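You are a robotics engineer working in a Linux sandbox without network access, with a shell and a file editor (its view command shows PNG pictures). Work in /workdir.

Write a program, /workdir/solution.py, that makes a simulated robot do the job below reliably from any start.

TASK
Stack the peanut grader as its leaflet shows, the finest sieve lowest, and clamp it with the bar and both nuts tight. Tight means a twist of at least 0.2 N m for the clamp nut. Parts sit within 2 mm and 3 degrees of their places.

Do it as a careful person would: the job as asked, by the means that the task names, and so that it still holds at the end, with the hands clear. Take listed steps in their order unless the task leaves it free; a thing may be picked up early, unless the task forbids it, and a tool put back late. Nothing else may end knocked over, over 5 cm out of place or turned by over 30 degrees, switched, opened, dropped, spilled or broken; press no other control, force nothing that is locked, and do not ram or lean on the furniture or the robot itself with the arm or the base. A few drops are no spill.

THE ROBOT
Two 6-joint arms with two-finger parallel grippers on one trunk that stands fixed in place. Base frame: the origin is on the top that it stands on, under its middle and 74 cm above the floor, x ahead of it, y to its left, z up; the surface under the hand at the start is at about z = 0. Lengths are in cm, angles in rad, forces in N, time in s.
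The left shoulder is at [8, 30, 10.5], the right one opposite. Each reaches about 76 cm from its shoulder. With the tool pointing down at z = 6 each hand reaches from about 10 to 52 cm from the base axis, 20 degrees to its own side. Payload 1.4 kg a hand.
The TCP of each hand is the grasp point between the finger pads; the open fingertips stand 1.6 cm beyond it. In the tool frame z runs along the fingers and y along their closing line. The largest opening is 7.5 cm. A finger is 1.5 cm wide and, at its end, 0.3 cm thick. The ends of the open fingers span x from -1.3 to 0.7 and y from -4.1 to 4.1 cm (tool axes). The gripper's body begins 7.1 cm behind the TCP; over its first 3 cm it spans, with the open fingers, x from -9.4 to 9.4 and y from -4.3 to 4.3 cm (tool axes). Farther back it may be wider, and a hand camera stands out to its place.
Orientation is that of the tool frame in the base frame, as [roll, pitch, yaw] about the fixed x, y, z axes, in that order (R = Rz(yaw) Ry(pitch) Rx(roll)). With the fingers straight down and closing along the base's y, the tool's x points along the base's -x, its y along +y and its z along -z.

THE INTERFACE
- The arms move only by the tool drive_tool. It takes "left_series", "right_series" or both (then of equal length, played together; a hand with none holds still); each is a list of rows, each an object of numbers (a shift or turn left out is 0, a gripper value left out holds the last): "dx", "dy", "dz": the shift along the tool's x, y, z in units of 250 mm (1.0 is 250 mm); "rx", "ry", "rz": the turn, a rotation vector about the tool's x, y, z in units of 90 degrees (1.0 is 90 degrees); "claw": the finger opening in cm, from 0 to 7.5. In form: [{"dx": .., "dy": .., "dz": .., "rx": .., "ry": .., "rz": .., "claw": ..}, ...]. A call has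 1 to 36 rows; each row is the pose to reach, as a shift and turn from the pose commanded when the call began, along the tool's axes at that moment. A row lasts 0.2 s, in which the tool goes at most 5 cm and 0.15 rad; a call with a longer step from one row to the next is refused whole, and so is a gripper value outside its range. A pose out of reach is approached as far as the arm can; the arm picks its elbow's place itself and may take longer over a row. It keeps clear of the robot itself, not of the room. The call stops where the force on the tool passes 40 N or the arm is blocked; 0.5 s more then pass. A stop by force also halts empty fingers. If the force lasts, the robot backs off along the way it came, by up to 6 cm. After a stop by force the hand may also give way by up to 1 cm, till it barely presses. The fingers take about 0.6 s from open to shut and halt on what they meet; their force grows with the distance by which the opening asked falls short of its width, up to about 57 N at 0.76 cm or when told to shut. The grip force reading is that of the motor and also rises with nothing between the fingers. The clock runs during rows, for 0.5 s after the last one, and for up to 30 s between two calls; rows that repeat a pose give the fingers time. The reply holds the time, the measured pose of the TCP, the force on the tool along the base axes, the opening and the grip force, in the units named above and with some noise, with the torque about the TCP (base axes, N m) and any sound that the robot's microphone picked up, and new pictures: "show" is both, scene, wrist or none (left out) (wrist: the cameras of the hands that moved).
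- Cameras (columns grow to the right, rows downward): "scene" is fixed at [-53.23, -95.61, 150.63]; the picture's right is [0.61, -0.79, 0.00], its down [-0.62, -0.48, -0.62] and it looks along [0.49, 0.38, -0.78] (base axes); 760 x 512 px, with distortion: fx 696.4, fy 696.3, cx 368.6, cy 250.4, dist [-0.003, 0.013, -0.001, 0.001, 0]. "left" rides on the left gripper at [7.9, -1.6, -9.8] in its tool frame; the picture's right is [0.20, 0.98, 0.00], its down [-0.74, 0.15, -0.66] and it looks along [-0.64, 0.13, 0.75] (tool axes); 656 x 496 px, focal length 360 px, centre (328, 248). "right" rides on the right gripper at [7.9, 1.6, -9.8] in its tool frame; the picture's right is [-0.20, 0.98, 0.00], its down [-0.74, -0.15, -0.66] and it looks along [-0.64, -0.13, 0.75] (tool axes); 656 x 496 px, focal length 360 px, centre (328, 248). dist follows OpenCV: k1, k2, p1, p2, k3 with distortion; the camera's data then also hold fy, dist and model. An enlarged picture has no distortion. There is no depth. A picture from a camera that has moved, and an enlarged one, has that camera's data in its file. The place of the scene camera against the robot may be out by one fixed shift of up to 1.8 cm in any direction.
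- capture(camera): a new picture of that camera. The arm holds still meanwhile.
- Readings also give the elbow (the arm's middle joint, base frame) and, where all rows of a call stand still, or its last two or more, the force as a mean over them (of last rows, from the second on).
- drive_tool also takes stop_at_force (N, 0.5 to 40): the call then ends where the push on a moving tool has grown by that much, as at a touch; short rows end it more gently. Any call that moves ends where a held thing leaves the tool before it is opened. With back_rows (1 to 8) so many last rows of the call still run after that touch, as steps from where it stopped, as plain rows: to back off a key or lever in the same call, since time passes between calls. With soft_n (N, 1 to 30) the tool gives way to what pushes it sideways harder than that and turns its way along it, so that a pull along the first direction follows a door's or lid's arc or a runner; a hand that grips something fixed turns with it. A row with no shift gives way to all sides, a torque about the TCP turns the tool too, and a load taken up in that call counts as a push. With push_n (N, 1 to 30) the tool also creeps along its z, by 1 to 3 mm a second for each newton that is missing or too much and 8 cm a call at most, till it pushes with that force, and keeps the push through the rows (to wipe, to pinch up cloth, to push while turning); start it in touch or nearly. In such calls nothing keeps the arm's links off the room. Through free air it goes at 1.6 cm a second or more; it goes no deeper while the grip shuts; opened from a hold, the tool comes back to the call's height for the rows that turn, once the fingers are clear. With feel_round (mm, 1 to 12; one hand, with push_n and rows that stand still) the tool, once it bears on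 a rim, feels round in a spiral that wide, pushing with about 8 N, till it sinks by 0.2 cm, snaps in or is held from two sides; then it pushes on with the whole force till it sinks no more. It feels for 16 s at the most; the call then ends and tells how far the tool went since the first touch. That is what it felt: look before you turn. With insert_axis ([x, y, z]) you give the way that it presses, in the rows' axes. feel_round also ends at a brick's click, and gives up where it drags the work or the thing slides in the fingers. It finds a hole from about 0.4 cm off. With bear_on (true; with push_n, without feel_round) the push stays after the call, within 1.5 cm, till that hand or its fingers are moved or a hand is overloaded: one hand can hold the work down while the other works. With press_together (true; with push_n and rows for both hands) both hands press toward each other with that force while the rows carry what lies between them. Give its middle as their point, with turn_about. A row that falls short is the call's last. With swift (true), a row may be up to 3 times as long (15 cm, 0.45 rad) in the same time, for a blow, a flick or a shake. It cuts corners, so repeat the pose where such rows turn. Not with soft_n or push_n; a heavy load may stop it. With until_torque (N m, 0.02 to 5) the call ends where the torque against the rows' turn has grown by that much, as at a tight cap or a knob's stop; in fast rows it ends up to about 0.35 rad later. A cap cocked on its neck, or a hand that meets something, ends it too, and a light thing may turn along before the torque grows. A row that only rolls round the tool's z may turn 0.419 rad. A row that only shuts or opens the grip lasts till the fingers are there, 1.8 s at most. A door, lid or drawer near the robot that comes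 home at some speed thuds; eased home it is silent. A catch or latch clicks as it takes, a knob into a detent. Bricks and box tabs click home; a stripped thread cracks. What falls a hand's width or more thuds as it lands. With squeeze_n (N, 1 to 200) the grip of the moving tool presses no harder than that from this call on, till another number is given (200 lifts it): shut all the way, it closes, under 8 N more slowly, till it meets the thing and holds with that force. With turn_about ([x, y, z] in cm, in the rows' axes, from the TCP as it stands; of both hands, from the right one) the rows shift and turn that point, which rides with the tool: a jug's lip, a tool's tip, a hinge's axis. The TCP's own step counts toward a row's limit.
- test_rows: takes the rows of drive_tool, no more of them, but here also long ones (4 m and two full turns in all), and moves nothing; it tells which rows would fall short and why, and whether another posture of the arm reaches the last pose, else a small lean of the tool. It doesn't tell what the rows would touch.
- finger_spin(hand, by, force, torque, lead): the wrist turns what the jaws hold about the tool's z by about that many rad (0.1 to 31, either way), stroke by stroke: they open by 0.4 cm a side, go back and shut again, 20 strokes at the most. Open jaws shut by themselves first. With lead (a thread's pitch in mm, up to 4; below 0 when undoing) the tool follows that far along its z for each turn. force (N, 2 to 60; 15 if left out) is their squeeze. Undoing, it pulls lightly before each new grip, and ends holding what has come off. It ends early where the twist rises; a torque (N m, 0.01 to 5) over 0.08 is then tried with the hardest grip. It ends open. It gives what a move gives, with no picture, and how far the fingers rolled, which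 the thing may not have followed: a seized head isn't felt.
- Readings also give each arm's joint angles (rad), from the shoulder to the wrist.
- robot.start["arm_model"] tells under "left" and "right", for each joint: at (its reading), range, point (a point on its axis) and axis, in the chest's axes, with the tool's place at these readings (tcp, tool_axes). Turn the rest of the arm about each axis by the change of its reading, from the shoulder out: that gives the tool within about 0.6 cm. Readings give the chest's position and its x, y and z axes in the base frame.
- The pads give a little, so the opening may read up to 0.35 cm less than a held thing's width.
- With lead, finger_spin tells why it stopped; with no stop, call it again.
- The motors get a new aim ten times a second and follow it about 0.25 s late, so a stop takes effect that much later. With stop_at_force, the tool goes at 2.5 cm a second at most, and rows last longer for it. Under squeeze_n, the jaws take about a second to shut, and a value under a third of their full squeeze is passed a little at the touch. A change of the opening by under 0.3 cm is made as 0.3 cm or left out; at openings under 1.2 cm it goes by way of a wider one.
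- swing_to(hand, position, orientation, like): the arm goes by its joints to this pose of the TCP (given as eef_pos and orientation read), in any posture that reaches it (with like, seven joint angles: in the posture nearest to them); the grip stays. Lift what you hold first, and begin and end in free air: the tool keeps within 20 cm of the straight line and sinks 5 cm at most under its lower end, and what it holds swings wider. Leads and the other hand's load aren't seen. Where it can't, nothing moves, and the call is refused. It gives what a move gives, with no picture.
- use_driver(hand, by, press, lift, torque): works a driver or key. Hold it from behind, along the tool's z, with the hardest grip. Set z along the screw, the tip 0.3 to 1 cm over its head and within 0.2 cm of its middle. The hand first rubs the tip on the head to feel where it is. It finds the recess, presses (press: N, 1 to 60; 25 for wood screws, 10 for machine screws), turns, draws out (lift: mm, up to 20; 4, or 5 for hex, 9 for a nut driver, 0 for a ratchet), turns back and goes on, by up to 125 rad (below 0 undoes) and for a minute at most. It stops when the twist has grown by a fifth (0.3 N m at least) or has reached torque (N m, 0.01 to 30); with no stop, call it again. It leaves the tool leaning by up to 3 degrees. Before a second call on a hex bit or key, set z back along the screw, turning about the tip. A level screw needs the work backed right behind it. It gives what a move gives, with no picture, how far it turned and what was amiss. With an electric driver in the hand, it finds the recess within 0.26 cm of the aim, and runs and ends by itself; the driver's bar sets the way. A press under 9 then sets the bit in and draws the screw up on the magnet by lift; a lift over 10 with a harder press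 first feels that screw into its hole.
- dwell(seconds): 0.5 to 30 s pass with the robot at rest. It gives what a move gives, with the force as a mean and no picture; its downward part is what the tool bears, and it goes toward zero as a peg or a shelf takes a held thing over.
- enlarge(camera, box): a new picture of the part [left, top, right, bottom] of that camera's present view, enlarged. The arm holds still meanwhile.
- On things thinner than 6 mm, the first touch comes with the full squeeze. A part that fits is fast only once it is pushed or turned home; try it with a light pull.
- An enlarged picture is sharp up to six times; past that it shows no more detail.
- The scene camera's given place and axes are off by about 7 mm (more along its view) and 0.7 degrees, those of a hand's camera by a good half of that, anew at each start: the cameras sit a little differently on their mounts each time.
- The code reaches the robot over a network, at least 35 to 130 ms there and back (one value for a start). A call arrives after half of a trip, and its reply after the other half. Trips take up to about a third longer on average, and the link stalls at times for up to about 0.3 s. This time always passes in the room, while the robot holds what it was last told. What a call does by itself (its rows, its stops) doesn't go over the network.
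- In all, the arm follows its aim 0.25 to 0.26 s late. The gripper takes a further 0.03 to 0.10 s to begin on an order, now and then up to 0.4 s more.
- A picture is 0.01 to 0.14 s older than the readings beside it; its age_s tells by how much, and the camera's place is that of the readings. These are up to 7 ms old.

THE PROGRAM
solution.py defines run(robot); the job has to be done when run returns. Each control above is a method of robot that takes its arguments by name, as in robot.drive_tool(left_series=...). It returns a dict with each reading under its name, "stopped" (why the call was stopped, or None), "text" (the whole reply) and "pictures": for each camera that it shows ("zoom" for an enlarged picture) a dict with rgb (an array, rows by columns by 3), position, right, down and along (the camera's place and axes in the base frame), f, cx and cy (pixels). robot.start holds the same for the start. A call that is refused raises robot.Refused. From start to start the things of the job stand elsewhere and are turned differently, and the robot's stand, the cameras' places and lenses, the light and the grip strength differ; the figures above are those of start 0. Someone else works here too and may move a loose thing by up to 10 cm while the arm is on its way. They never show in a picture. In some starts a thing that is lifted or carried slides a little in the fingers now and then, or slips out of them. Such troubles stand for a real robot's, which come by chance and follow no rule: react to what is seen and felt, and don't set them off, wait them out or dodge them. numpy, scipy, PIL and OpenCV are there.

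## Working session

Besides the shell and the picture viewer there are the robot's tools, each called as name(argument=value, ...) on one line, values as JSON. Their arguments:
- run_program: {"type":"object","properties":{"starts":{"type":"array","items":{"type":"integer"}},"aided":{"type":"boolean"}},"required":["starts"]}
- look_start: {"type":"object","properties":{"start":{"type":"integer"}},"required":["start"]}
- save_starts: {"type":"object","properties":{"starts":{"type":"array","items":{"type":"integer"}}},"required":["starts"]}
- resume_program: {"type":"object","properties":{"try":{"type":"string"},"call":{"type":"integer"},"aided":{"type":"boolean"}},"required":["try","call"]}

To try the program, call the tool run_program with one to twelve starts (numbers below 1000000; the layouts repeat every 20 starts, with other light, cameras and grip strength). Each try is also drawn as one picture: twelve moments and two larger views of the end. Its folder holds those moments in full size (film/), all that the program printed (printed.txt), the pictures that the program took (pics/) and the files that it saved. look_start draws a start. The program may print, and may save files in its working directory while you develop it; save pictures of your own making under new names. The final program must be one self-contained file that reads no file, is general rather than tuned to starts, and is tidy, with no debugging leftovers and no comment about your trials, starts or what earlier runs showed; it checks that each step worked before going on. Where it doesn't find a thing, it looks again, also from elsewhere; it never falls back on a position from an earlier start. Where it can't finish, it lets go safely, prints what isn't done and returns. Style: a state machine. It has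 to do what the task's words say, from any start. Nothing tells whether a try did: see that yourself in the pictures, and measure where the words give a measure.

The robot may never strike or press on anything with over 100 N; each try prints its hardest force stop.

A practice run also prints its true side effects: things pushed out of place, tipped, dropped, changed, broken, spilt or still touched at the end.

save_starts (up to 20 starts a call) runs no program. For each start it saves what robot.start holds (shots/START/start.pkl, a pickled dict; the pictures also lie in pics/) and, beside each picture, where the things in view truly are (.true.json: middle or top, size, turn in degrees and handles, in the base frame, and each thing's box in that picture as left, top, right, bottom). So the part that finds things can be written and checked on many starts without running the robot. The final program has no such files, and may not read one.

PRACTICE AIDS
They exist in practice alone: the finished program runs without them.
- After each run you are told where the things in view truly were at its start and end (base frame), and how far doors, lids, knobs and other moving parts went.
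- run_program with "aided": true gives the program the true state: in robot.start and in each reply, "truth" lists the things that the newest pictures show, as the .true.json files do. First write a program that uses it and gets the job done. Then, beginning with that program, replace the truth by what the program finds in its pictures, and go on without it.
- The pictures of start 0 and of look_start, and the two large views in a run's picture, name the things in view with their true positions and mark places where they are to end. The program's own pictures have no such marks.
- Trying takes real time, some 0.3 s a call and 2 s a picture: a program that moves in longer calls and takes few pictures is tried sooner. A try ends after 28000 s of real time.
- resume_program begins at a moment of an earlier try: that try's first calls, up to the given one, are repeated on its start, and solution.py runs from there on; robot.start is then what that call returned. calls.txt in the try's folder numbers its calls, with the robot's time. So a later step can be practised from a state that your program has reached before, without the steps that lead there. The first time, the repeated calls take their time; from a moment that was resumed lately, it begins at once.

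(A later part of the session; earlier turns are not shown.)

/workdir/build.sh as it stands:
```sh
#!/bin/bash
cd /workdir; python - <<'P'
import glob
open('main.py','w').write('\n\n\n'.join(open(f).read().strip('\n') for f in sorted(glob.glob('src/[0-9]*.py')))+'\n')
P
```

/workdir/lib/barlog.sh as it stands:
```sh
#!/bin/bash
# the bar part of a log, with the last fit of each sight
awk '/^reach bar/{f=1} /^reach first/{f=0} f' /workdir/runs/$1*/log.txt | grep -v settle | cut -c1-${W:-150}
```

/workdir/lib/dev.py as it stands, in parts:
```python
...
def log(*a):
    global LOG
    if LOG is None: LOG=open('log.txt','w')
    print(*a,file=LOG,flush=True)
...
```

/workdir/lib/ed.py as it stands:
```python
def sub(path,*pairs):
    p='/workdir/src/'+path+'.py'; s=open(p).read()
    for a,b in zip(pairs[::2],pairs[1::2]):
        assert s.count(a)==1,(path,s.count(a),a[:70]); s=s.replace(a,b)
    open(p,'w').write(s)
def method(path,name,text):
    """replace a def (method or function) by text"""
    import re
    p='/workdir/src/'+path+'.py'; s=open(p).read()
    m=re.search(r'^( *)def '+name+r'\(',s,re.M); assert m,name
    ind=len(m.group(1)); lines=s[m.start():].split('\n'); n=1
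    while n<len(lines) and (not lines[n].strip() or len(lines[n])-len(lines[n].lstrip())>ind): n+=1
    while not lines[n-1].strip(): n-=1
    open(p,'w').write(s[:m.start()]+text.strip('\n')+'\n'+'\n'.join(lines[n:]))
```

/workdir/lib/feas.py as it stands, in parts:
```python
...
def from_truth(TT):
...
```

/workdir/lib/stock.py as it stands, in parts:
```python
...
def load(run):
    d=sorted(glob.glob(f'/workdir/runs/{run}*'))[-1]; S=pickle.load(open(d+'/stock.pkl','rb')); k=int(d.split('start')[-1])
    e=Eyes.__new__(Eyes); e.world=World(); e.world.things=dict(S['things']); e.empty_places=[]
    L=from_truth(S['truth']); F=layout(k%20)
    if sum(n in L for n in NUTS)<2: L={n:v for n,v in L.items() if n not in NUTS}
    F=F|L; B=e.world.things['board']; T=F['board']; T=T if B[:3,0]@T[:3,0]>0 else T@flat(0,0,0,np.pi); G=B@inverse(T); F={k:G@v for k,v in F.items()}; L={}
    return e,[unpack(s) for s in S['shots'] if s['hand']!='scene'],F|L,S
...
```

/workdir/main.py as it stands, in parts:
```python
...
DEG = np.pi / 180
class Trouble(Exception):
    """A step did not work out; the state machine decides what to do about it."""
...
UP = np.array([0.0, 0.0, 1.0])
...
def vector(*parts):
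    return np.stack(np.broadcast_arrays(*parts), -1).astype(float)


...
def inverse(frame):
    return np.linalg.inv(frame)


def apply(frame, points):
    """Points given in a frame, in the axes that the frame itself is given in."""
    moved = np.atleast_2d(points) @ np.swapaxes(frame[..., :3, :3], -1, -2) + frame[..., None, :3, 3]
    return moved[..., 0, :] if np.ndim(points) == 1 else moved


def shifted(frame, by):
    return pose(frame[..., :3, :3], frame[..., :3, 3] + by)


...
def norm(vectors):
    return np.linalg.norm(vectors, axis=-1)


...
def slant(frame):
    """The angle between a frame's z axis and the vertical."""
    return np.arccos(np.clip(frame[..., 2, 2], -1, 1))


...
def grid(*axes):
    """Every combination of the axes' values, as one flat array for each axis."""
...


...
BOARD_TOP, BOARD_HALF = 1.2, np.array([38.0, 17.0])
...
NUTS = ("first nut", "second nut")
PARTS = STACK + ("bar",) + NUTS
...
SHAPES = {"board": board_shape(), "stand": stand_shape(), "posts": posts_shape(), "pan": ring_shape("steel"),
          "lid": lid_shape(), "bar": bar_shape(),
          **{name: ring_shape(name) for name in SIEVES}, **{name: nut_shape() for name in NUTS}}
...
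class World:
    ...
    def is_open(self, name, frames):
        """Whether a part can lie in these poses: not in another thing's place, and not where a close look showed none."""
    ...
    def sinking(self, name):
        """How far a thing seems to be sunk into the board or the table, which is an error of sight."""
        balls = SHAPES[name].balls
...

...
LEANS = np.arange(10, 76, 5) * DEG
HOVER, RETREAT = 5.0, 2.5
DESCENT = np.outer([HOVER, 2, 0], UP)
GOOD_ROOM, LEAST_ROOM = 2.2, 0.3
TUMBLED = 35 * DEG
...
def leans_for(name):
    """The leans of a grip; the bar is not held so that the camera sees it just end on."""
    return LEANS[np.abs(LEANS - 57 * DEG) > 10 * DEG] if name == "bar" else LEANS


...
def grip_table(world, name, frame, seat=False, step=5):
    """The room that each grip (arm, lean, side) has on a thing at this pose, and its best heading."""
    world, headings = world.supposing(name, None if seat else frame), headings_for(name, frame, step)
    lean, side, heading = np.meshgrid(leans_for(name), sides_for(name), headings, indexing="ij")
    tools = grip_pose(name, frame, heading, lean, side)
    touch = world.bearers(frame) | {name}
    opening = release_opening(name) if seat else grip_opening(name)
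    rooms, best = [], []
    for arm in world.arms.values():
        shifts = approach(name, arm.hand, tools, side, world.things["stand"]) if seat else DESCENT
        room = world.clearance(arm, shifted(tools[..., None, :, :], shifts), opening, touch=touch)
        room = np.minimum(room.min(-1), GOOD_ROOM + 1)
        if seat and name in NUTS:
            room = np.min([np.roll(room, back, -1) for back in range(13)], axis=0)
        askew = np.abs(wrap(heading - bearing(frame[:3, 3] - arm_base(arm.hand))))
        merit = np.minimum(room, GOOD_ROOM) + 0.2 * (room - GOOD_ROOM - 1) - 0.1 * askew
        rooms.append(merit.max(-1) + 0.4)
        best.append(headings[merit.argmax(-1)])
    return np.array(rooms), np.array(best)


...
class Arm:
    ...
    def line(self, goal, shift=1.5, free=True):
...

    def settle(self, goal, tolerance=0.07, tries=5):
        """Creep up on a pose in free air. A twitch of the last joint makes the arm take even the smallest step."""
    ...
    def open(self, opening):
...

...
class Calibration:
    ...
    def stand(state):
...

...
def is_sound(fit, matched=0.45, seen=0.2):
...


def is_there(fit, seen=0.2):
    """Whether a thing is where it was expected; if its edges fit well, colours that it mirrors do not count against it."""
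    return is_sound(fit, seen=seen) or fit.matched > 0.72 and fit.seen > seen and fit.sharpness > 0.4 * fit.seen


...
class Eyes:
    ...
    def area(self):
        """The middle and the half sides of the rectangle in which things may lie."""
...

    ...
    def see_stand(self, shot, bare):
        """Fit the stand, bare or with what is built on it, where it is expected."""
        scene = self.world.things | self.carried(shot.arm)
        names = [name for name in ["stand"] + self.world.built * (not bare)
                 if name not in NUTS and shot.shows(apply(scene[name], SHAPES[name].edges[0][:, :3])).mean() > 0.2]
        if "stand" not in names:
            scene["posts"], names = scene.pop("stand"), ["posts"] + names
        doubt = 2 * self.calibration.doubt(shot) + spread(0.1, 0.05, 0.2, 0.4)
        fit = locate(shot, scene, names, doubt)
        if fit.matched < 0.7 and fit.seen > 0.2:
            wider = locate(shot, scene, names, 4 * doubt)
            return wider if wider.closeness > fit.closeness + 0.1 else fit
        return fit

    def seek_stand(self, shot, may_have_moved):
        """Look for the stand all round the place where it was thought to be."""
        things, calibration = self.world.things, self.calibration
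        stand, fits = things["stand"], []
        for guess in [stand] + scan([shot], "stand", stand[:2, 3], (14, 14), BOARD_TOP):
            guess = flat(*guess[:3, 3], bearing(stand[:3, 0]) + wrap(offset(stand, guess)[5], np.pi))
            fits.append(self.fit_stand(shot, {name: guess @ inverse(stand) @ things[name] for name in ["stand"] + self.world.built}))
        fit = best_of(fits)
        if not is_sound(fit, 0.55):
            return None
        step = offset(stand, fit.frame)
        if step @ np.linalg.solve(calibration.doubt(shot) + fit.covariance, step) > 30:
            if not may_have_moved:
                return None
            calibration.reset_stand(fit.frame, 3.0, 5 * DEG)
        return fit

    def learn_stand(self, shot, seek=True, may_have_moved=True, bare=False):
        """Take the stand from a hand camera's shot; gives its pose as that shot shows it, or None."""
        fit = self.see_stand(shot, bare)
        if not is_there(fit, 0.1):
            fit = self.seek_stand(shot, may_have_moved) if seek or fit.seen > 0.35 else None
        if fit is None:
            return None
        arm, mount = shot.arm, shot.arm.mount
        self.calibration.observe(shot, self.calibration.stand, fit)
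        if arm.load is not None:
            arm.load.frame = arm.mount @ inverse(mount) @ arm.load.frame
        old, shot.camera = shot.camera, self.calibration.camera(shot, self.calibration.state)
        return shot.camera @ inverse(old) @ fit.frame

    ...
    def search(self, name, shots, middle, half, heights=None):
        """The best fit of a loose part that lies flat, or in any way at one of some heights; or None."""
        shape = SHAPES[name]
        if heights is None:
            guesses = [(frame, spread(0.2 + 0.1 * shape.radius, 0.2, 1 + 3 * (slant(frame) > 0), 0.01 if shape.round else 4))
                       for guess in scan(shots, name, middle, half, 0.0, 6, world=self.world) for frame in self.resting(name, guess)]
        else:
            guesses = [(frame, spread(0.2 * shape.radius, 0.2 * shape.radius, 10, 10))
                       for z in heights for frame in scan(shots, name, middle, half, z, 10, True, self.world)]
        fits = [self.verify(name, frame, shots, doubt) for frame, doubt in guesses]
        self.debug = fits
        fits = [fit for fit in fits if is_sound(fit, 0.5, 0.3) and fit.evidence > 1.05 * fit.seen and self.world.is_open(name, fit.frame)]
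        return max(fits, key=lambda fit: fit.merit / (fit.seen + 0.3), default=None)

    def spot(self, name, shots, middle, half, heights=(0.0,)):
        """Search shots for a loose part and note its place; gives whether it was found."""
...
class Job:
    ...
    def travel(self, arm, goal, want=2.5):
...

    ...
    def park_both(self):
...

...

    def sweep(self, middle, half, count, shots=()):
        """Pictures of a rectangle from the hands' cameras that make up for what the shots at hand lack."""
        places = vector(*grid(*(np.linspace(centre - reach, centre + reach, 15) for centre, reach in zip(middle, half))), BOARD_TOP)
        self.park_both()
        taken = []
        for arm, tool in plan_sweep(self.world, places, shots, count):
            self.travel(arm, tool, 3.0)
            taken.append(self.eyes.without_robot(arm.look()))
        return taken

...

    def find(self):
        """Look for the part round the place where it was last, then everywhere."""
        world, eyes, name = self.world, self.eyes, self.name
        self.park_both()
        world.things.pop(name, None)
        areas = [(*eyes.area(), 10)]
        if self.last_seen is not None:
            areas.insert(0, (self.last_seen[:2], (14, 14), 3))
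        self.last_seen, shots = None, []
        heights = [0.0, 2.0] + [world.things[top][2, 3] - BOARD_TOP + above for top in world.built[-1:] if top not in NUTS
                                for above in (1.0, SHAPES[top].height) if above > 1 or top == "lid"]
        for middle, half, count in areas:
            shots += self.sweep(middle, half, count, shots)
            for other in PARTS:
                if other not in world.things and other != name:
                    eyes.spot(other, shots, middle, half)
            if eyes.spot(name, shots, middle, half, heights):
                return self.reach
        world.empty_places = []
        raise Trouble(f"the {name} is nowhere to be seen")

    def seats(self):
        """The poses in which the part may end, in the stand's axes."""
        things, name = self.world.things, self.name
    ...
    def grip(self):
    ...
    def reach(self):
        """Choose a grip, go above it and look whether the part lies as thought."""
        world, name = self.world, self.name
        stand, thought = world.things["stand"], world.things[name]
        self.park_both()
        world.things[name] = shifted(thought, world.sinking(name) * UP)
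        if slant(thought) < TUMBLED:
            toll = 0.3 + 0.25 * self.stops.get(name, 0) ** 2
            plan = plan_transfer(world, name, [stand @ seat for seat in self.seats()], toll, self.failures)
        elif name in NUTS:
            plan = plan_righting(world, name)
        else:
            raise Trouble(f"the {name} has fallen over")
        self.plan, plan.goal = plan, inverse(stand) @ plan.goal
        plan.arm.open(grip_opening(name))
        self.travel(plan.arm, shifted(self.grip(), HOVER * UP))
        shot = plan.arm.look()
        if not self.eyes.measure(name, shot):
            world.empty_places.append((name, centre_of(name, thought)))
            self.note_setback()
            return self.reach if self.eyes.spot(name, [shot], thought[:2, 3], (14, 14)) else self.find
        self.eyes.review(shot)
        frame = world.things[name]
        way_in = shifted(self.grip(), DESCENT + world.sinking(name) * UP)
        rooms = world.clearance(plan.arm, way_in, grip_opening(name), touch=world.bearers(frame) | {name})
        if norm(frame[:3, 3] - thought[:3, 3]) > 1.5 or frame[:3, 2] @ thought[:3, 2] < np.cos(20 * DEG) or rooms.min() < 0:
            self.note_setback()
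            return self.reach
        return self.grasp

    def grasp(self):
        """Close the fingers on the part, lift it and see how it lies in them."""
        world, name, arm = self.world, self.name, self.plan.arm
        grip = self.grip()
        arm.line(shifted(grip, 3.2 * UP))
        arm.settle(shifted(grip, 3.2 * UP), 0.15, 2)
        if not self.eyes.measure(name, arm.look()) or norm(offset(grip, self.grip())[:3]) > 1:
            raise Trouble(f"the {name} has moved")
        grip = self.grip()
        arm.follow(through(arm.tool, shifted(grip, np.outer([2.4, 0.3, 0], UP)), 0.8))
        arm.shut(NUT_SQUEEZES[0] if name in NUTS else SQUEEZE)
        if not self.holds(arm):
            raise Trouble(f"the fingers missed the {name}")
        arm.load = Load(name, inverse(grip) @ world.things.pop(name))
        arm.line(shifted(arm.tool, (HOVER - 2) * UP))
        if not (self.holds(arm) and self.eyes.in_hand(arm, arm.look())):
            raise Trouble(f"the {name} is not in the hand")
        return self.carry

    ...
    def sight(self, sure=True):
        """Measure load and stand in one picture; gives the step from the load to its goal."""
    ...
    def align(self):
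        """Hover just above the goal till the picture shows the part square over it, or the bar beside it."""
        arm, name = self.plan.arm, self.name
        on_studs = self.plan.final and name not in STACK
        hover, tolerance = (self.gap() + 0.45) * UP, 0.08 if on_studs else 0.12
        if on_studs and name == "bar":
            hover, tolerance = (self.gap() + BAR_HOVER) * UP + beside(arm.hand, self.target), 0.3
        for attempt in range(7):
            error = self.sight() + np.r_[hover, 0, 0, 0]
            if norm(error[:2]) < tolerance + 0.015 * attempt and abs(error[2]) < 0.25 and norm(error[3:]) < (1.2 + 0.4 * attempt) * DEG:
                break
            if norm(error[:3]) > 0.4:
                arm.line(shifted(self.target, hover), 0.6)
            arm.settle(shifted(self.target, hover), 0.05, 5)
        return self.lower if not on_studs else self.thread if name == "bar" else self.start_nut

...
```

```bash
cd /workdir; PYTHONPATH=lib python - <<'P'
from ed import *
sub('40_plans',
'''HOVER, RETREAT = 5.0, 2.5
DESCENT = np.outer([HOVER, 2, 0], UP)
''','''HOVER, RETREAT, END_ON = 5.0, 2.5, 57 * DEG
DESCENT = np.outer([HOVER, 2, 0], UP)
''',
'''np.abs(LEANS - 57 * DEG) > 10 * DEG] if name == "bar" else LEANS
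''','''np.abs(LEANS - END_ON) > 10 * DEG] if name == "bar" else LEANS


def descent(name, lean):
    """Shifts from a grip on the way down to it. The hand looks from the first two, and at the bar never end on."""
    extra = 3.6 * (name == "bar") * (lean > END_ON)
    return np.stack([HOVER + extra, 3.2 + extra, 1.6 + extra / 2, 0 * extra], -1)[..., None] * UP
''',
'''if seat else DESCENT
''','''if seat else descent(name, lean)
''')
sub('80_job',
'''        self.travel(plan.arm, shifted(self.grip(), HOVER * UP))
''','''        self.travel(plan.arm, shifted(self.grip(), descent(name, plan.lean)[0]))
''',
'''shifted(self.grip(), DESCENT + world.sinking(name) * UP)''','''shifted(self.grip(), descent(name, plan.lean) + world.sinking(name) * UP)''',
'''        grip = self.grip()
        arm.line(shifted(grip, 3.2 * UP))
        arm.settle(shifted(grip, 3.2 * UP), 0.15, 2)
''','''        grip = self.grip()
        above = shifted(grip, descent(name, self.plan.lean)[1])
        arm.line(above)
        arm.settle(above, 0.15, 2)
''',
'''            error = self.sight() + np.r_[hover, 0, 0, 0]
''','''            error = self.sight(sure=name != "bar") + np.r_[hover, 0, 0, 0]
''',
'''    def sweep(self, middle, half, count, shots=()):
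        """Pictures of a rectangle from the hands' cameras that make up for what the shots at hand lack."""
        places = vector(*grid(*(np.linspace(centre - reach, centre + reach, 15) for centre, reach in zip(middle, half))), BOARD_TOP)
''','''    def sweep(self, middle, half, count, shots=(), z=BOARD_TOP):
        """Pictures of a rectangle from the hands' cameras that make up for what the shots at hand lack."""
        places = vector(*grid(*(np.linspace(centre - reach, centre + reach, 15) for centre, reach in zip(middle, half))), z)
''')
method('80_job','find','''
    def find(self):
        """Look for the part round the place where it was last, on top of the stack, then everywhere."""
        world, eyes, name = self.world, self.eyes, self.name
        self.park_both()
        world.things.pop(name, None)
        areas = [] if self.last_seen is None else [(self.last_seen[:2], (14, 14), 3, BOARD_TOP, [0.0, 2.0])]
        for top in [part for part in world.built if part not in NUTS][-1:]:
            x, y, z = world.things[top][:3, 3]
            heights = [z - BOARD_TOP + above for above in [SHAPES[top].height] + [1.0] * (top == "lid")]
            was_there = self.last_seen is not None and self.last_seen[2] > z and norm(self.last_seen[:2] - [x, y]) < 10
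            areas.insert(0 if was_there else 1, ((x, y), (7, 7), 3, z + SHAPES[top].height, heights))
        self.last_seen, shots = None, []
        for middle, half, count, z, heights in areas + [(*eyes.area(), 10, BOARD_TOP, [0.0, 2.0])]:
            shots += self.sweep(middle, half, count, shots, z)
            for other in PARTS if z == BOARD_TOP else ():
                if other not in world.things and other != name:
                    eyes.spot(other, shots, middle, half)
            if eyes.spot(name, shots, middle, half, heights):
                return self.reach
        world.empty_places = []
        raise Trouble(f"the {name} is nowhere to be seen")
''')
sub('70_eyes',
'''def is_there(fit, seen=0.2):
    """Whether a thing is where it was expected; if its edges fit well, colours that it mirrors do not count against it."""
    return is_sound(fit, seen=seen) or fit.matched > 0.72 and fit.seen > seen and fit.sharpness > 0.4 * fit.seen
''','''def is_there(fit, seen=0.2, matched=0.72):
    """Whether a thing is where it was expected; if its edges fit well, colours that it mirrors do not count against it."""
    return is_sound(fit, seen=seen) or fit.matched > matched and fit.seen > seen and fit.sharpness > 0.4 * fit.seen
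''',
'''            return wider if wider.closeness > fit.closeness + 0.1 else fit
''','''            return wider if wider.closeness > fit.closeness + 0.1 and wider.matched > max(fit.matched, 0.55) else fit
''',
'''        if not is_there(fit, 0.1):
''','''        if not is_there(fit, 0.1, 0.52):
''',
'''            if not may_have_moved:
                return None
''','''            if not (may_have_moved and is_sound(fit, 0.6, 0.3)):
                return None
''',
'''        self.debug = fits
        fits = [fit for fit in fits if is_sound(fit, 0.5, 0.3) and fit.evidence > 1.05 * fit.seen and self.world.is_open(name, fit.frame)]
''','''        least = 0.5 if heights is None or name in NUTS else 0.6
        fits = [fit for fit in fits if is_sound(fit, least, 0.3) and fit.evidence > 1.05 * fit.seen
                and self.world.is_open(name, fit.frame) and (name in NUTS or slant(fit.frame) < TUMBLED)]
''')
P
./build.sh; cat lib/feas3.py; grep -n "debug" lib/*.py | head
```

```text
from feas import *
import main as m, multiprocessing as mp
def one(a):
    k,shift=a
    w=World(); w.things={n:shifted(T,np.array(shift)) for n,T in layout(k).items()}; w.arms={h:A(h) for h in SIDE}; S=w.things['stand']; out=[]; t0=time.time()
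    for h,o in w.arms.items(): o.tool=from_params(np.array([22,47*SIDE[h],20,0,.3,0]))
    studs=[7,-7]
    for i,n in enumerate(STACK+('bar',)+NUTS):
        if n not in w.things or slant(w.things[n])>.6: w.things[n]=free_spots(w,n,1)[0]
        z=1.4+2.75*i if n in STACK else 18 if n=='bar' else 19.2
        seats=[S@flat(px,0,z) for px in (studs if n in NUTS else (0,))]; s=n[:1]
        for hop in range(4):
            try: t=plan_transfer(w,n,seats)
            except Trouble as e: s+=' FAIL'; w.things[n]=seats[0]; break
            T=t.goal@t.hold; room=w.clearance(t.arm,shifted(T,np.outer([0,2.5],UP)),release_opening(n),touch=w.bearers(t.goal)|{n}).min()
            s+=f' {t.arm.hand[0]}{t.lean/DEG:.0f}'+({0:'',1:'+',-1:'-'}[int(t.side*SIDE[t.arm.hand])])+f':{room:.1f}'+('' if t.final else '>top' if t.goal[2,3]>5 else '>brd'); w.things[n]=t.goal
            if t.final:
                w.built.append(n)
                if n in NUTS:
                    studs=[studs[j] for j in range(len(studs)) if seats[j] is not t.goal]
                    try: st=best_stroke(w,w.arms.values(),LEANS[3:],t.goal); s+=f' ({st.arm.hand[0]}{st.lean/DEG:.0f} {(st.first-st.last)/DEG:.0f})'
                    except Trouble: s+=' NOSTROKE'
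                break
        out.append(s)
    return f'{k} '+'|'.join(out)
if __name__=='__main__':
    if len(sys.argv)>3: m.LIKE[:2]=eval(sys.argv[3])
    with mp.Pool(2) as p: print('\n'.join(p.map(one,[(k,eval(sys.argv[2]) if len(sys.argv)>2 else (0,0,0)) for k in (eval(sys.argv[1]) if len(sys.argv)>1 else range(20))])))
lib/stock2.py:8:        ok=e.spot(n,shots,*e.area()); fs=[f for f in e.debug if e.world.is_open(n,f.frame)]
lib/stock3.py:12:for f in (e.search(n,shots,*e.area()),e.debug)[1]: print(f.frame[:3,3],f'{f.evidence:.2f} {f.matched:.2f} {f.seen:.2f}',e.world.is_open(n,f.frame))
lib/stock4.py:8:    e.search(n,shots,*e.area()); f=best_of(f for f in e.debug if e.world.is_open(n,f.frame)); print(a,f.frame[:3,3],L[n][:3,3])
```

```bash
cd /workdir; PYTHONPATH=lib python - <<'P'
from ed import *
sub('80_job',
'''        areas = [] if self.last_seen is None else [(self.last_seen[:2], (14, 14), 3, BOARD_TOP, [0.0, 2.0])]
''','''        areas = [(*eyes.area(), 10, BOARD_TOP, [0.0, 2.0])]
        if self.last_seen is not None:
            areas.insert(0, (self.last_seen[:2], (14, 14), 3, BOARD_TOP, [0.0, 2.0]))
''',
'''in areas + [(*eyes.area(), 10, BOARD_TOP, [0.0, 2.0])]:''','in areas:')
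P
./build.sh; export OMP_NUM_THREADS=1 OPENBLAS_NUM_THREADS=1; cd lib; time python feas3.py "range(20)" | sed -E 's/^([0-9]+) .*\|(b [^|]*\|f.*)$/\1 \2/'
```

```text
0 b r45:3.0>top l70-:1.2|f r35:4.0 (r35 90)|s r35:4.0 (r35 95)
1 b r35:4.0|f r35:4.0 (r35 95)|s r35:3.6>top r55:3.2 (r35 75)
2 b l40:2.7>brd r45-:3.7>top l70-:1.2|f l35:2.6>brd r35:4.0 (r35 100)|s r35:4.0 (r35 85)
3 b r35-:4.0>top l70-:1.2|f r35:3.9 (r35 90)|s r35:4.0 (r35 90)
4 b r30:2.6>brd r45+:2.9|f l35:4.0 (l40 100)|s r35:4.0 (r40 100)
5 b r45+:4.0>top l70-:1.2|f l45:4.0 (l45 110)|s r40:2.3 (r50 110)
6 b l40-:3.5>top r70+:1.2|f l40:2.3 (l50 110)|s r45:4.0 (r45 105)
7 b r45+:4.0>top r70+:1.2|f l40:4.0 (l45 110)|s r40:3.6 (r45 110)
8 b l45:4.0>top r70+:1.2|f l40:4.0 (l45 110)|s r45:3.2 (r55 95)
9 b l40-:2.7>brd r40+:3.3|f r35:4.0 (r45 110)|s r40:3.0>top l70:1.1 (r50 35)
10 b l40-:3.3>top l70-:1.2|f l40:3.6 (l45 110)|s r40:2.5 (r55 105)
11 b l45-:2.9|f l35:4.0 (l35 90)|s r40:4.0 (r40 105)
12 b l35:2.8|f l35:4.0 (l35 90)|s r35:2.6>brd l40:3.3>top l65:1.6 (l45 35)
13 b r10:2.4>brd l40-:3.3|f l35:4.0 (l40 105)|s l40:3.0>top r60:3.8 (r45 50)
14 b r35+:2.6>brd r45+:2.9|f l35:3.4 (l45 105)|s r35:4.0 (r35 90)
15 b l40-:2.7>brd l45-:2.9|f l35:2.6>brd r35:3.8 (r35 90)|s r35:4.0 (r35 90)
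16 b l45-:2.9|f l40:4.0 (l40 100)|s r30:3.9 (r35 90)
17 b l40+:2.4>brd r40+:3.3|f l35:3.2 (r40 105)|s r40:3.0>top l50:3.0 (l45 75)
18 b r45-:3.9>top l70-:1.2|f r35:4.0 (r35 90)|s r40:4.0 (r35 95)
19 b l45-:2.9|f l35:4.0 (l40 105)|s r35:4.0 (r35 90)
real	0m46.185s
user	1m16.161s
sys	0m6.269s
```

```bash
cd /workdir; grep -E "placed|^choose|TROUBLE" runs/039_start68/log.txt | head -24 | cut -c1-150; cat runs/039_start68/printed.txt | tail -5; ls runs/039_start68 | head -30; for r in runs/03[5-9]*; do echo $r $(grep ^END $r/printed.txt | cut -c1-230); done
```

```text
choose None [59] t=143 cpu=29 real=165
    placed [89] pan [-0.   -0.04  1.37] tilt 0.1 TRUE [ 0.   -0.1   1.35] tilt 0
choose pan [89] t=209 cpu=33 real=245
    placed [122] blue [-0.01 -0.02  4.09] tilt 0.3 TRUE [ 0.   -0.1   4.15] tilt 0
choose blue [122] t=264 cpu=37 real=324
    placed [154] green [-0.05 -0.01  6.82] tilt 0.3 TRUE [ 0.1  -0.1   6.85] tilt 0
choose green [154] t=318 cpu=41 real=408
    placed [181] yellow [ 0.12 -0.    9.59] tilt 0.1 TRUE [0.1  0.   9.65] tilt 0
choose yellow [181] t=364 cpu=44 real=482
    placed [212] red [ 0.03  0.09 12.33] tilt 0.2 TRUE [ 0.    0.   12.35] tilt 0
choose red [212] t=413 cpu=48 real=556
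    placed [246] lid [-0.06 -0.   15.06] tilt 0.1 TRUE [ 0.    0.   15.15] tilt 0
choose lid [246] t=470 cpu=51 real=637
  TROUBLE the stand is out of sight
  TROUBLE the stand is out of sight
    placed [335] bar [-0.04  0.14 17.98] tilt 0.9 TRUE [-0.1  -0.   17.95] tilt 0
choose bar [335] t=633 cpu=66 real=921
    placed [372] first nut [-6.97  0.11 19.91] tilt 1.6 TRUE [-7.   -0.02 19.85] tilt 0
choose first nut [372] t=694 cpu=70 real=1029
    placed [375] first nut [-7.12  0.19 19.88] tilt 0.8 TRUE [-7.   -0.02 19.85] tilt 0
    placed [377] first nut [-7.05  0.1  19.89] tilt 2.4 TRUE [-7.   -0.02 19.85] tilt 0
    placed [379] first nut [-6.7   0.12 19.86] tilt 3.6 TRUE [-7.   -0.02 19.85] tilt 0
    placed [391] first nut [-7.05  0.11 19.81] tilt 2.5 TRUE [-7.   -0.02 19.85] tilt 0
    placed [408] first nut [-7.02  0.1  19.71] tilt 2.8 TRUE [-7.   -0.02 19.75] tilt 0
[295] align: the stand is out of sight
[300] align: the stand is out of sight
The grader is stacked and clamped.
END pan [-0.1 -0.1  1.4] blu [ 0.  -0.1  4.2] gre [ 0.  -0.2  6.9] yel [ 0.  -0.2  9.7] red [-0.09 -0.3  12.4 ] lid [-0.09 -0.3  15.2 ] bar [-0.1 -0.1 18. ] fir [-7.   -0.02 19.2 ] sec [ 6.9  -0.08 19.2 ]
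built 9 tight 2 setbacks {} calls 720 t 1446.1 cpu 86
calls.txt
film
film.png
fits.pkl
log.txt
moves.pkl
pics
printed.txt
s0.pkl
s1.pkl
s10.pkl
s100.pkl
s102.pkl
s104.pkl
s105.pkl
s106.pkl
s107.pkl
s108.pkl
s109.pkl
s11.pkl
s110.pkl
s111.pkl
s112.pkl
s113.pkl
s114.pkl
s115.pkl
s116.pkl
s117.pkl
s118.pkl
s119.pkl
runs/035_start3
runs/036_start5 END pan [-0. 0. 1.4] blu [-0.02 -0.1 4.2 ] gre [ 0.08 -0.11 6.9 ] yel [ 0.07 -0.21 9.7 ] red [ 0.17 -0.23 12.4 ] lid [ 0.18 -0.13 15.2 ] bar [-0.02 -0.1 18. ] fir [-6.99 -0.01 19.9 ] sec [ 6.99 0.01 19.9 ]
runs/037_start0 END pan [-0.1 -0. 1.4] blu [-0. 0. 4.2] gre [ 0. -0.1 6.9] yel [ 0.01 -0.2 9.7 ] red [ 0.01 -0.2 12.4 ] lid [ 0.01 -0.3 15.2 ] bar [-0.09 -0.2 18. ] fir [-26.82 -17.15 -0. ] sec [15.3 0.13 -0. ]
runs/037_start10 END pan [-0.11 -0.09 1.4 ] blu [-0.11 -0.09 4.2 ] gre [-0.11 -0.09 6.9 ] yel [-0.11 -0.09 9.7 ] red [-0.01 -0.1 12.4 ] lid [-0.11 -0.09 15.2 ] bar [ -1.64 -17.52 0. ] fir [-16.28 -6.63 -0. ] sec [14.21 2.23 -0. ]
runs/037_start11 END pan [0. 0. 1.4] blu [ 15.1 -11.83 -0. ] gre [34.39 10.71 -0. ] yel [-17.1 -8.41 -0. ] red [-34.61 -14. -0. ] lid [27.19 -6.55 0. ] bar [ -9.59 -19.24 -0.39] fir [-13.8 14.59 -0. ] sec [12.97 1.85 -0. ]
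runs/037_start14 END pan [0. 0. 1.4] blu [0. 0. 4.2] gre [0. 0. 6.9] yel [-0. 0.1 9.7] red [-0. 0.1 12.4] lid [ 0.1 0.1 15.2] bar [-0.1 0.1 18. ] fir [ 7. 0.04 19.2 ] sec [-7. -0.04 19.2 ]
runs/037_start15 END pan [-7.28 15.8 -0. ] blu [-33.96 33.55 -0. ] gre [23.78 -5.75 -0. ] yel [-31.31 5.03 -0. ] red [-20.47 14.13 -0. ] lid [ 5.26 -24.33 0. ] bar [-18.79 -5.89 0. ] fir [-14.38 22.45 -0. ] sec [14.56 -9.99
runs/037_start16 END pan [ 0.1 -0.1 1.4] blu [ 0.1 -0.1 4.2] gre [ 0.1 -0.1 6.9] yel [ 0.2 -0.1 9.7] red [ 0.1 -0. 12.4] lid [ 0.1 -0. 15.2] bar [-0. 0. 18.] fir [-7. -0.08 19.2 ] sec [ 7. -0.02 19.2 ]
runs/037_start2 END pan [-0.1 0. 1.4] blu [-0.1 -0.1 4.2] gre [-0.1 -0.2 6.9] bar [ 0. -0.1 18. ] fir [-37.8 -0.1 -0. ] sec [17.3 0.7 -0. ]
runs/037_start8 END pan [0. 0. 1.4] blu [0.1 0. 4.2] gre [ 0. -0.1 6.9] yel [ 0. -0.1 9.7] red [-0.1 -0.1 12.4] lid [-0.1 -0. 15.2] bar [ 0.2 -0.1 18. ] fir [-18.39 4.88 -0. ] sec [16. -5.82 -0. ]
runs/038_start0 END pan [ 0.1 -0.1 1.4] blu [0.1 0. 4.2] gre [0.1 0. 6.9] yel [0.1 0.1 9.7] red [ 0.1 0. 12.4] lid [ 0.1 0. 15.2] bar [-0. 0. 18.] fir [ 7. 0.04 19.9 ] sec [-7. -0.04 19.9 ]
runs/038_start10 END pan [0.01 0.1 1.4 ] blu [-0. 0. 4.2] gre [-0.01 -0.1 6.9 ] yel [-0.01 -0.1 9.7 ] red [ 0.1 -0.01 12.4 ] lid [ 0.01 0.1 15.2 ] bar [ 0.41 0.06 18. ] fir [-16.17 -6.55 -0. ] sec [14.22 2.33 -0. ]
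runs/038_start11 END pan [0. 0. 1.4] blu [0. 0. 4.2] gre [-0.1 0. 6.9] yel [-0.1 0. 9.7] red [-0.1 0. 12.4] lid [-0. -0.1 15.2] bar [ 0. 0.1 18. ] fir [-7. 0.04 19.9 ] sec [ 6.91 0.06 19.9 ]
runs/038_start15 END pan [0. 0. 1.4] blu [-0.06 -0.08 4.2 ] gre [-0.06 -0.08 6.9 ] yel [-0.06 -0.08 9.7 ] red [ 0. 0. 12.4] lid [ 0.06 0.08 15.2 ] bar [ 0.06 0.08 18. ] fir [-14.39 22.59 -0. ] sec [ 6.97 0.02 19.9 ]
runs/038_start2 END pan [ 0. -0.1 1.4] blu [0. 0. 4.2] gre [0. 0. 6.9] yel [0. 0. 9.7] red [ 0.1 0. 12.4] lid [ 0.1 0. 15.2] bar [-0.1 0. 18. ] fir [-7. 0. 19.9] sec [ 7. 0. 19.9]
runs/038_start3 END pan [-0.07 -0.07 1.4 ] blu [-0.07 -0.07 4.2 ] gre [-0.07 -0.07 6.9 ] yel [-0.07 -0.07 9.7 ] red [ 0.01 -0.14 12.4 ] lid [ 0.01 -0.14 15.2 ] bar [ 0.42 0.02 18. ] fir [-23.75 18.16 -0. ] sec [ 13.09 -14.61 -0. ]
runs/038_start8 END pan [0. 0. 1.4] blu [0. 0. 4.2] gre [0. 0. 6.9] yel [ 0. -0.1 9.7] red [-0.1 -0.1 12.4] lid [ 0. 0. 15.2] bar [ 0. -0.2 18. ] fir [-18.39 4.88 -0. ] sec [16. -5.82 -0. ]
runs/039_start50 END pan [-0.1 0.01 1.4 ] blu [-0.01 -0.1 4.2 ] gre [-0.11 -0.09 6.9 ] yel [-0.1 0.01 9.7 ] red [-0.11 -0.09 12.4 ] lid [-0.1 0.01 15.2 ] bar [-0.01 -0.1 18. ] fir [-7.03 0.04 19.2 ] sec [ 7.03 -0.04 19.2 ]
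runs/039_start55 END pan [-0.06 -0.08 1.4 ] blu [-0.06 -0.08 4.2 ] gre [ 0.08 -0.06 6.9 ] yel [0. 0. 9.7] red [-0.06 -0.08 12.4 ] lid [ 0.01 -0.14 15.2 ] bar [-0.06 -0.08 18. ] fir [-6.97 -0.02 19.2 ] sec [ 7.04 -0.04 19.2 ]
runs/039_start58 END pan [-0.1 -0.1 1.4] blu [-0.1 -0.1 4.2] gre [-0.1 -0.1 6.9] yel [-0.1 0. 9.7] red [ 0. -0.1 12.4] lid [ 0. 0. 15.2] bar [-0.2 0.1 18. ] fir [-29.2 -16.5 -0. ] sec [13.2 0.5 -0. ]
runs/039_start63 END pan [-0.01 0.14 1.4 ] blu [-0.07 0.07 4.2 ] gre [-0.07 0.07 6.9 ] yel [-0.07 0.07 9.7 ] red [-0.07 -0.07 12.4 ] lid [ 0. -0. 15.2] bar [ 0.39 -0.62 18. ] fir [-23.83 18.22 -0. ] sec [ 13.01 -14.54 -0. ]
runs/039_start66 END pan [ 0.01 -0.1 1.4 ] blu [0. 0. 4.2] gre [-0.1 -0.01 6.9 ] yel [-0.1 -0.01 9.7 ] red [-0.09 -0.11 12.4 ] lid [-0.09 -0.11 15.2 ] bar [-4.35 0.25 16.1 ] fir [-13.51 -5.44 -0. ] sec [ 28.93 -10.23 -0. ]
runs/039_start67 END pan [ 0. -0.1 1.4] blu [ 0.1 -0.1 4.2] gre [0. 0. 6.9] yel [0. 0. 9.7] red [ 0. -0.1 12.4] lid [ 0. 0. 15.2] bar [ 0.1 -0.1 18. ] fir [ 7. -0.08 19.2 ] sec [-7. -0.02 19.2 ]
runs/039_start68 END pan [-0.1 -0.1 1.4] blu [ 0. -0.1 4.2] gre [ 0. -0.2 6.9] yel [ 0. -0.2 9.7] red [-0.09 -0.3 12.4 ] lid [-0.09 -0.3 15.2 ] bar [-0.1 -0.1 18. ] fir [-7. -0.02 19.2 ] sec [ 6.9 -0.08 19.2 ]
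```

```bash
cd /workdir; cat > lib/lidtrack.py <<'P'
import sys,glob,pickle,re; sys.path.insert(0,'/workdir/lib')
from dev import *
for run in sys.argv[1:]:
    d=glob.glob(f'/workdir/runs/{run}*')[0]; last=None; stand=None; print(run)
    states=[(int(n),s) for s,n in re.findall(r'^(\w+ [\w ]+) \[(\d+)\]',open(d+'/log.txt').read(),re.M)]
    for f in sorted(glob.glob(d+'/s[0-9]*.pkl'),key=lambda f:int(f.split('/s')[-1][:-4])):
        S=pickle.load(open(f,'rb'))
        if not S['truth']: continue
        L=from_truth(S['truth']); stand=L.get('stand',stand)
        if stand is None or 'lid' not in L or L['lid'][2,3]<15: continue
        now=(tuple(np.round(L['lid'][:2,3],2)),tuple(np.round(stand[:2,3],2)))
        if now!=last: print('  ',S['call'],[s for n,s in states if n<S['call']][-1],apply(inverse(stand),L['lid'][:3,3]),np.array(now[0]),np.array(now[1]))
        last=now
P
python lib/lidtrack.py 039_start68 036_start5 037_start0 039_start67 039_start55 039_start50; W=150 lib/barlog.sh 039_start68 | grep -v '^        fit' | head -60
```

```text
039_start68
   227 carry lid [  0.3  -11.6   18.25] [32.2  5.5] [43.8  5.6]
   229 carry lid [-0.07 -7.6  17.95] [36.2  5.8] [43.8  5.6]
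   231 align lid [ 0.01 -0.4  16.65] [43.4  5.6] [43.8  5.6]
   238 align lid [ 0.    0.   16.25] [43.8  5.6] [43.8  5.6]
   240 lower lid [-0.    0.1  15.15] [43.9  5.6] [43.8  5.6]
   242 centre lid [ 0.    0.   15.45] [43.8  5.6] [43.8  5.6]
   331 feel_for_studs bar [ 0.   -0.1  15.15] [43.5  5.6] [43.6  5.6]
   335 inspect bar [-0.1  -0.2  15.15] [43.6  5.6] [43.8  5.5]
   366 start_nut first nut [ 0.   -0.2  15.15] [43.6  5.6] [43.8  5.6]
   622 turn_nut second nut [ 0.01 -0.3  15.15] [43.5  5.6] [43.8  5.6]
   717 turn_nut second nut [-0.09 -0.3  15.15] [43.5  5.6] [43.8  5.5]
036_start5
   2 choose None [ 0.08 -0.11 15.15] [42.1  2.7] [42.2  2.8]
   237 turn_nut second nut [ 0.18 -0.13 15.15] [42.1  2.6] [42.2  2.8]
037_start0
   296 carry lid [  0.1  -11.5   17.35] [ 24.2 -25.3] [ 35.7 -25.6]
   298 align lid [-0.1  -0.1  16.55] [ 35.6 -25.5] [ 35.7 -25.6]
   303 align lid [-0.    0.   16.35] [ 35.7 -25.6] [ 35.7 -25.6]
   305 lower lid [ 0.11 -0.2  15.15] [ 35.5 -25.7] [ 35.7 -25.6]
   312 centre lid [ 0.1  -0.1  15.25] [ 35.6 -25.7] [ 35.7 -25.6]
   318 centre lid [-0.    0.   15.45] [ 35.7 -25.6] [ 35.7 -25.6]
   359 grasp bar [ 0.1   0.   15.15] [ 35.7 -25.7] [ 35.7 -25.6]
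   397 thread bar [-0.    0.   15.15] [ 35.7 -25.6] [ 35.7 -25.6]
   421 feel_for_studs bar [-0.1   0.1  15.15] [ 35.8 -25.5] [ 35.7 -25.6]
   425 inspect bar [ 0.   -0.1  15.15] [ 35.6 -25.6] [ 35.7 -25.6]
   739 feel_for_studs bar [ 0.01 -0.3  15.15] [ 35.4 -25.6] [ 35.7 -25.6]
039_start67
   242 carry lid [  0.1  -11.6   18.35] [30.4  1.2] [42.   1.1]
   244 carry lid [-0.06 -7.9  18.05] [34.1  1.3] [42.   1.1]
   246 align lid [ 0.1   0.   17.05] [42.  1.] [42.   1.1]
   505 turn_nut first nut [ 0.1   0.1  15.15] [42.  1.] [41.9  1.1]
   672 turn_nut second nut [ 0.1   0.   15.15] [42.  1.] [42.   1.1]
   786 turn_nut second nut [ 0.    0.   15.15] [42.   1.1] [42.   1.1]
039_start55
   333 carry lid [  0.09 -11.65  18.35] [ 30.6 -19.2] [ 39.6 -11.8]
   335 carry lid [-0.15 -7.34 18.25] [ 33.8 -16.3] [ 39.6 -11.8]
   337 align lid [-0.03 -0.36 16.95] [ 39.3 -12. ] [ 39.6 -11.8]
   344 align lid [-0.06 -0.08 16.35] [ 39.5 -11.8] [ 39.6 -11.8]
   346 lower lid [-0.05 -0.22 15.15] [ 39.4 -11.9] [ 39.6 -11.8]
   349 centre lid [-0.06 -0.08 15.55] [ 39.5 -11.8] [ 39.6 -11.8]
   353 inspect lid [ 0.01 -0.14 15.15] [ 39.5 -11.9] [ 39.6 -11.8]
   479 turn_nut first nut [-0.05 -0.22 15.15] [ 39.4 -11.9] [ 39.6 -11.8]
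   498 turn_nut first nut [ 0.01 -0.14 15.15] [ 39.5 -11.9] [ 39.6 -11.8]
   678 turn_nut second nut [-0.05 -0.22 15.15] [ 39.4 -11.9] [ 39.6 -11.8]
   764 turn_nut second nut [ 0.01 -0.14 15.15] [ 39.5 -11.9] [ 39.6 -11.8]
039_start50
   253 carry lid [  0.1  -11.47  18.45] [32.5 -0.5] [43.9  0.8]
   255 carry lid [-0.01 -7.74 17.95] [36.2  0. ] [43.9  0.8]
   257 align lid [-0.11 -0.09 17.15] [43.8  0.9] [43.9  0.8]
   266 lower lid [-0.1   0.01 15.15] [43.9  0.9] [43.9  0.8]
reach bar [248] t=476 cpu=52 real=643
    plan bar left lean 40 side -1.0 pick -18 place [-12.22  40.  ] final False goal [45.33  5.4  19.15] slant 0
grasp bar [251] t=486 cpu=52 real=650
    shut [256] 2.3
carry bar [258] t=494 cpu=53 real=664
    sight [260] [ 0.18 -0.05 -2.31] [-0.34 -0.53 -0.01] load [-1.4   0.02  3.76] F [-5.3, 4.5, -7.8] TRUE [-0.09 -0.3  20.15] tilt 0
align bar [260] t=500 cpu=53 real=671
    sight [261] [ 0.17 -0.05 -2.32] [-0.23 -0.56  0.  ] load [-1.4   0.01  3.76] F [-5.6, 4.0, -7.3] TRUE [-0.09 -0.3  20.25] tilt 0
    sight [268] [ 0.07  0.03 -0.47] [-0.26 -0.1  -0.16] load [-1.37  0.01  3.73] F [-4.3, 3.5, -3.9] TRUE [ 0.   -0.1  18.35] tilt 0
lower bar [268] t=510 cpu=54 real=685
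    sight [270] [-0.06  0.21 -0.02] [0.6  0.49 0.1 ] load [-1.39  0.    3.73] F [5.0, -4.5, 4.4] TRUE [ 0.1   0.   17.95] tilt 0
    relax [270] twist 0.07 F [5.0, -4.5, 4.4] grip 51.1
release bar [271] t=514 cpu=55 real=697
reach bar [274] t=518 cpu=55 real=702
    plan bar right lean 70 side -1.0 pick -13 place [87.68 70.  ] final True goal [45.36  5.37 19.2 ] slant 0
grasp bar [278] t=533 cpu=55 real=713
    shut [283] 2.35
carry bar [285] t=542 cpu=56 real=726
    sight [287] [-2.27 -0.23 -4.28] [-0.12  0.34 -0.21] load [ 0.26 -0.08  4.57] F [-10.6, -1.2, -7.0] TRUE [-0.14  2.3  22.15] tilt 0
align bar [287] t=549 cpu=56 real=735
    sight [288] [-2.3  -0.25 -4.29] [-0.07  0.42 -0.1 ] load [ 0.25 -0.09  4.6 ] F [-10.3, -2.0, -7.2] TRUE [-0.14  2.3  22.15] tilt 0
  TROUBLE the stand is out of sight
recover bar [295] t=558 cpu=58 real=749
carry bar [297] t=562 cpu=58 real=754
    sight [299] [-2.72  0.05 -3.74] [ 0.12 -0.49  0.18] load [ 0.28 -0.07  4.59] F [6.4, 2.5, 1.8] TRUE [ 0.15  2.8  21.75] tilt 0
align bar [299] t=565 cpu=60 real=760
  TROUBLE the stand is out of sight
recover bar [300] t=567 cpu=62 real=765
carry bar [302] t=571 cpu=62 real=770
    sight [304] [-2.66 -0.06 -4.08] [0.15 0.24 0.16] load [ 0.25 -0.08  4.61] F [9.0, 1.9, 2.9] TRUE [ 0.15  2.7  21.95] tilt 0
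align bar [304] t=574 cpu=62 real=774
    sight [305] [-2.65 -0.08 -4.07] [0.03 0.28 0.18] load [ 0.26 -0.08  4.62] F [8.8, 2.1, 3.3] TRUE [ 0.15  2.7  21.95] tilt 0
thread bar [305] t=575 cpu=63 real=776
    sight [313] [-0.26  0.07 -3.78] [-0.16  0.11 -0.04] load [ 0.22 -0.1   4.64] F [-4.7, -2.1, -3.8] TRUE [ 0.3   0.21 21.65] tilt 0
    sight [320] [ 0.1   0.45 -3.06] [-0.61  0.58  0.41] load [ 0.24 -0.07  4.65] F [-2.8, -1.5, -2.2] TRUE [ 0.4  -0.09 20.85] tilt 0
    sight [324] [ 0.  -0.  -2.8] [ 0.23 -0.44 -0.27] load [ 0.23 -0.08  4.64] F [-8.1, -2.3, -5.5] TRUE [-0.1  -0.   20.55] tilt 0
    sight [326] [-0.01 -0.03 -2.37] [-0.63  0.04  0.21] load [ 0.26 -0.06  4.54] F [8.1, 2.2, 4.0] TRUE [-0.1  -0.   20.25] tilt 0
feel_for_studs bar [326] t=601 cpu=65 real=817
    sight [327] [-0.    0.04 -2.38] [-0.56 -0.22  0.06] load [ 0.26 -0.06  4.57] F [8.5, 1.5, 3.3] TRUE [-0.1  -0.   20.25] tilt 0
    relax [327] twist 0.09 F [8.5, 1.5, 3.3] grip 50.7
      [329 drive_tool] None the right tool went since the first touch: [-0.7, 0.03, 0.05]
    felt [329] t=622
    sight [331] [-0.12  0.03 -0.31] [-1.02 11.62  0.36] load [ 0.6  -0.03  4.4 ] F [0.7, 0.7, -1.4] TRUE [ 0.1  -0.2  18.06] tilt 9
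release bar [331] t=624 cpu=66 real=911
inspect bar [333] t=627 cpu=66 real=916
    placed [335] bar [-0.04  0.14 17.98] tilt 0.9 TRUE [-0.1  -0.   17.95] tilt 0
choose bar [335] t=633 cpu=66 real=921
```

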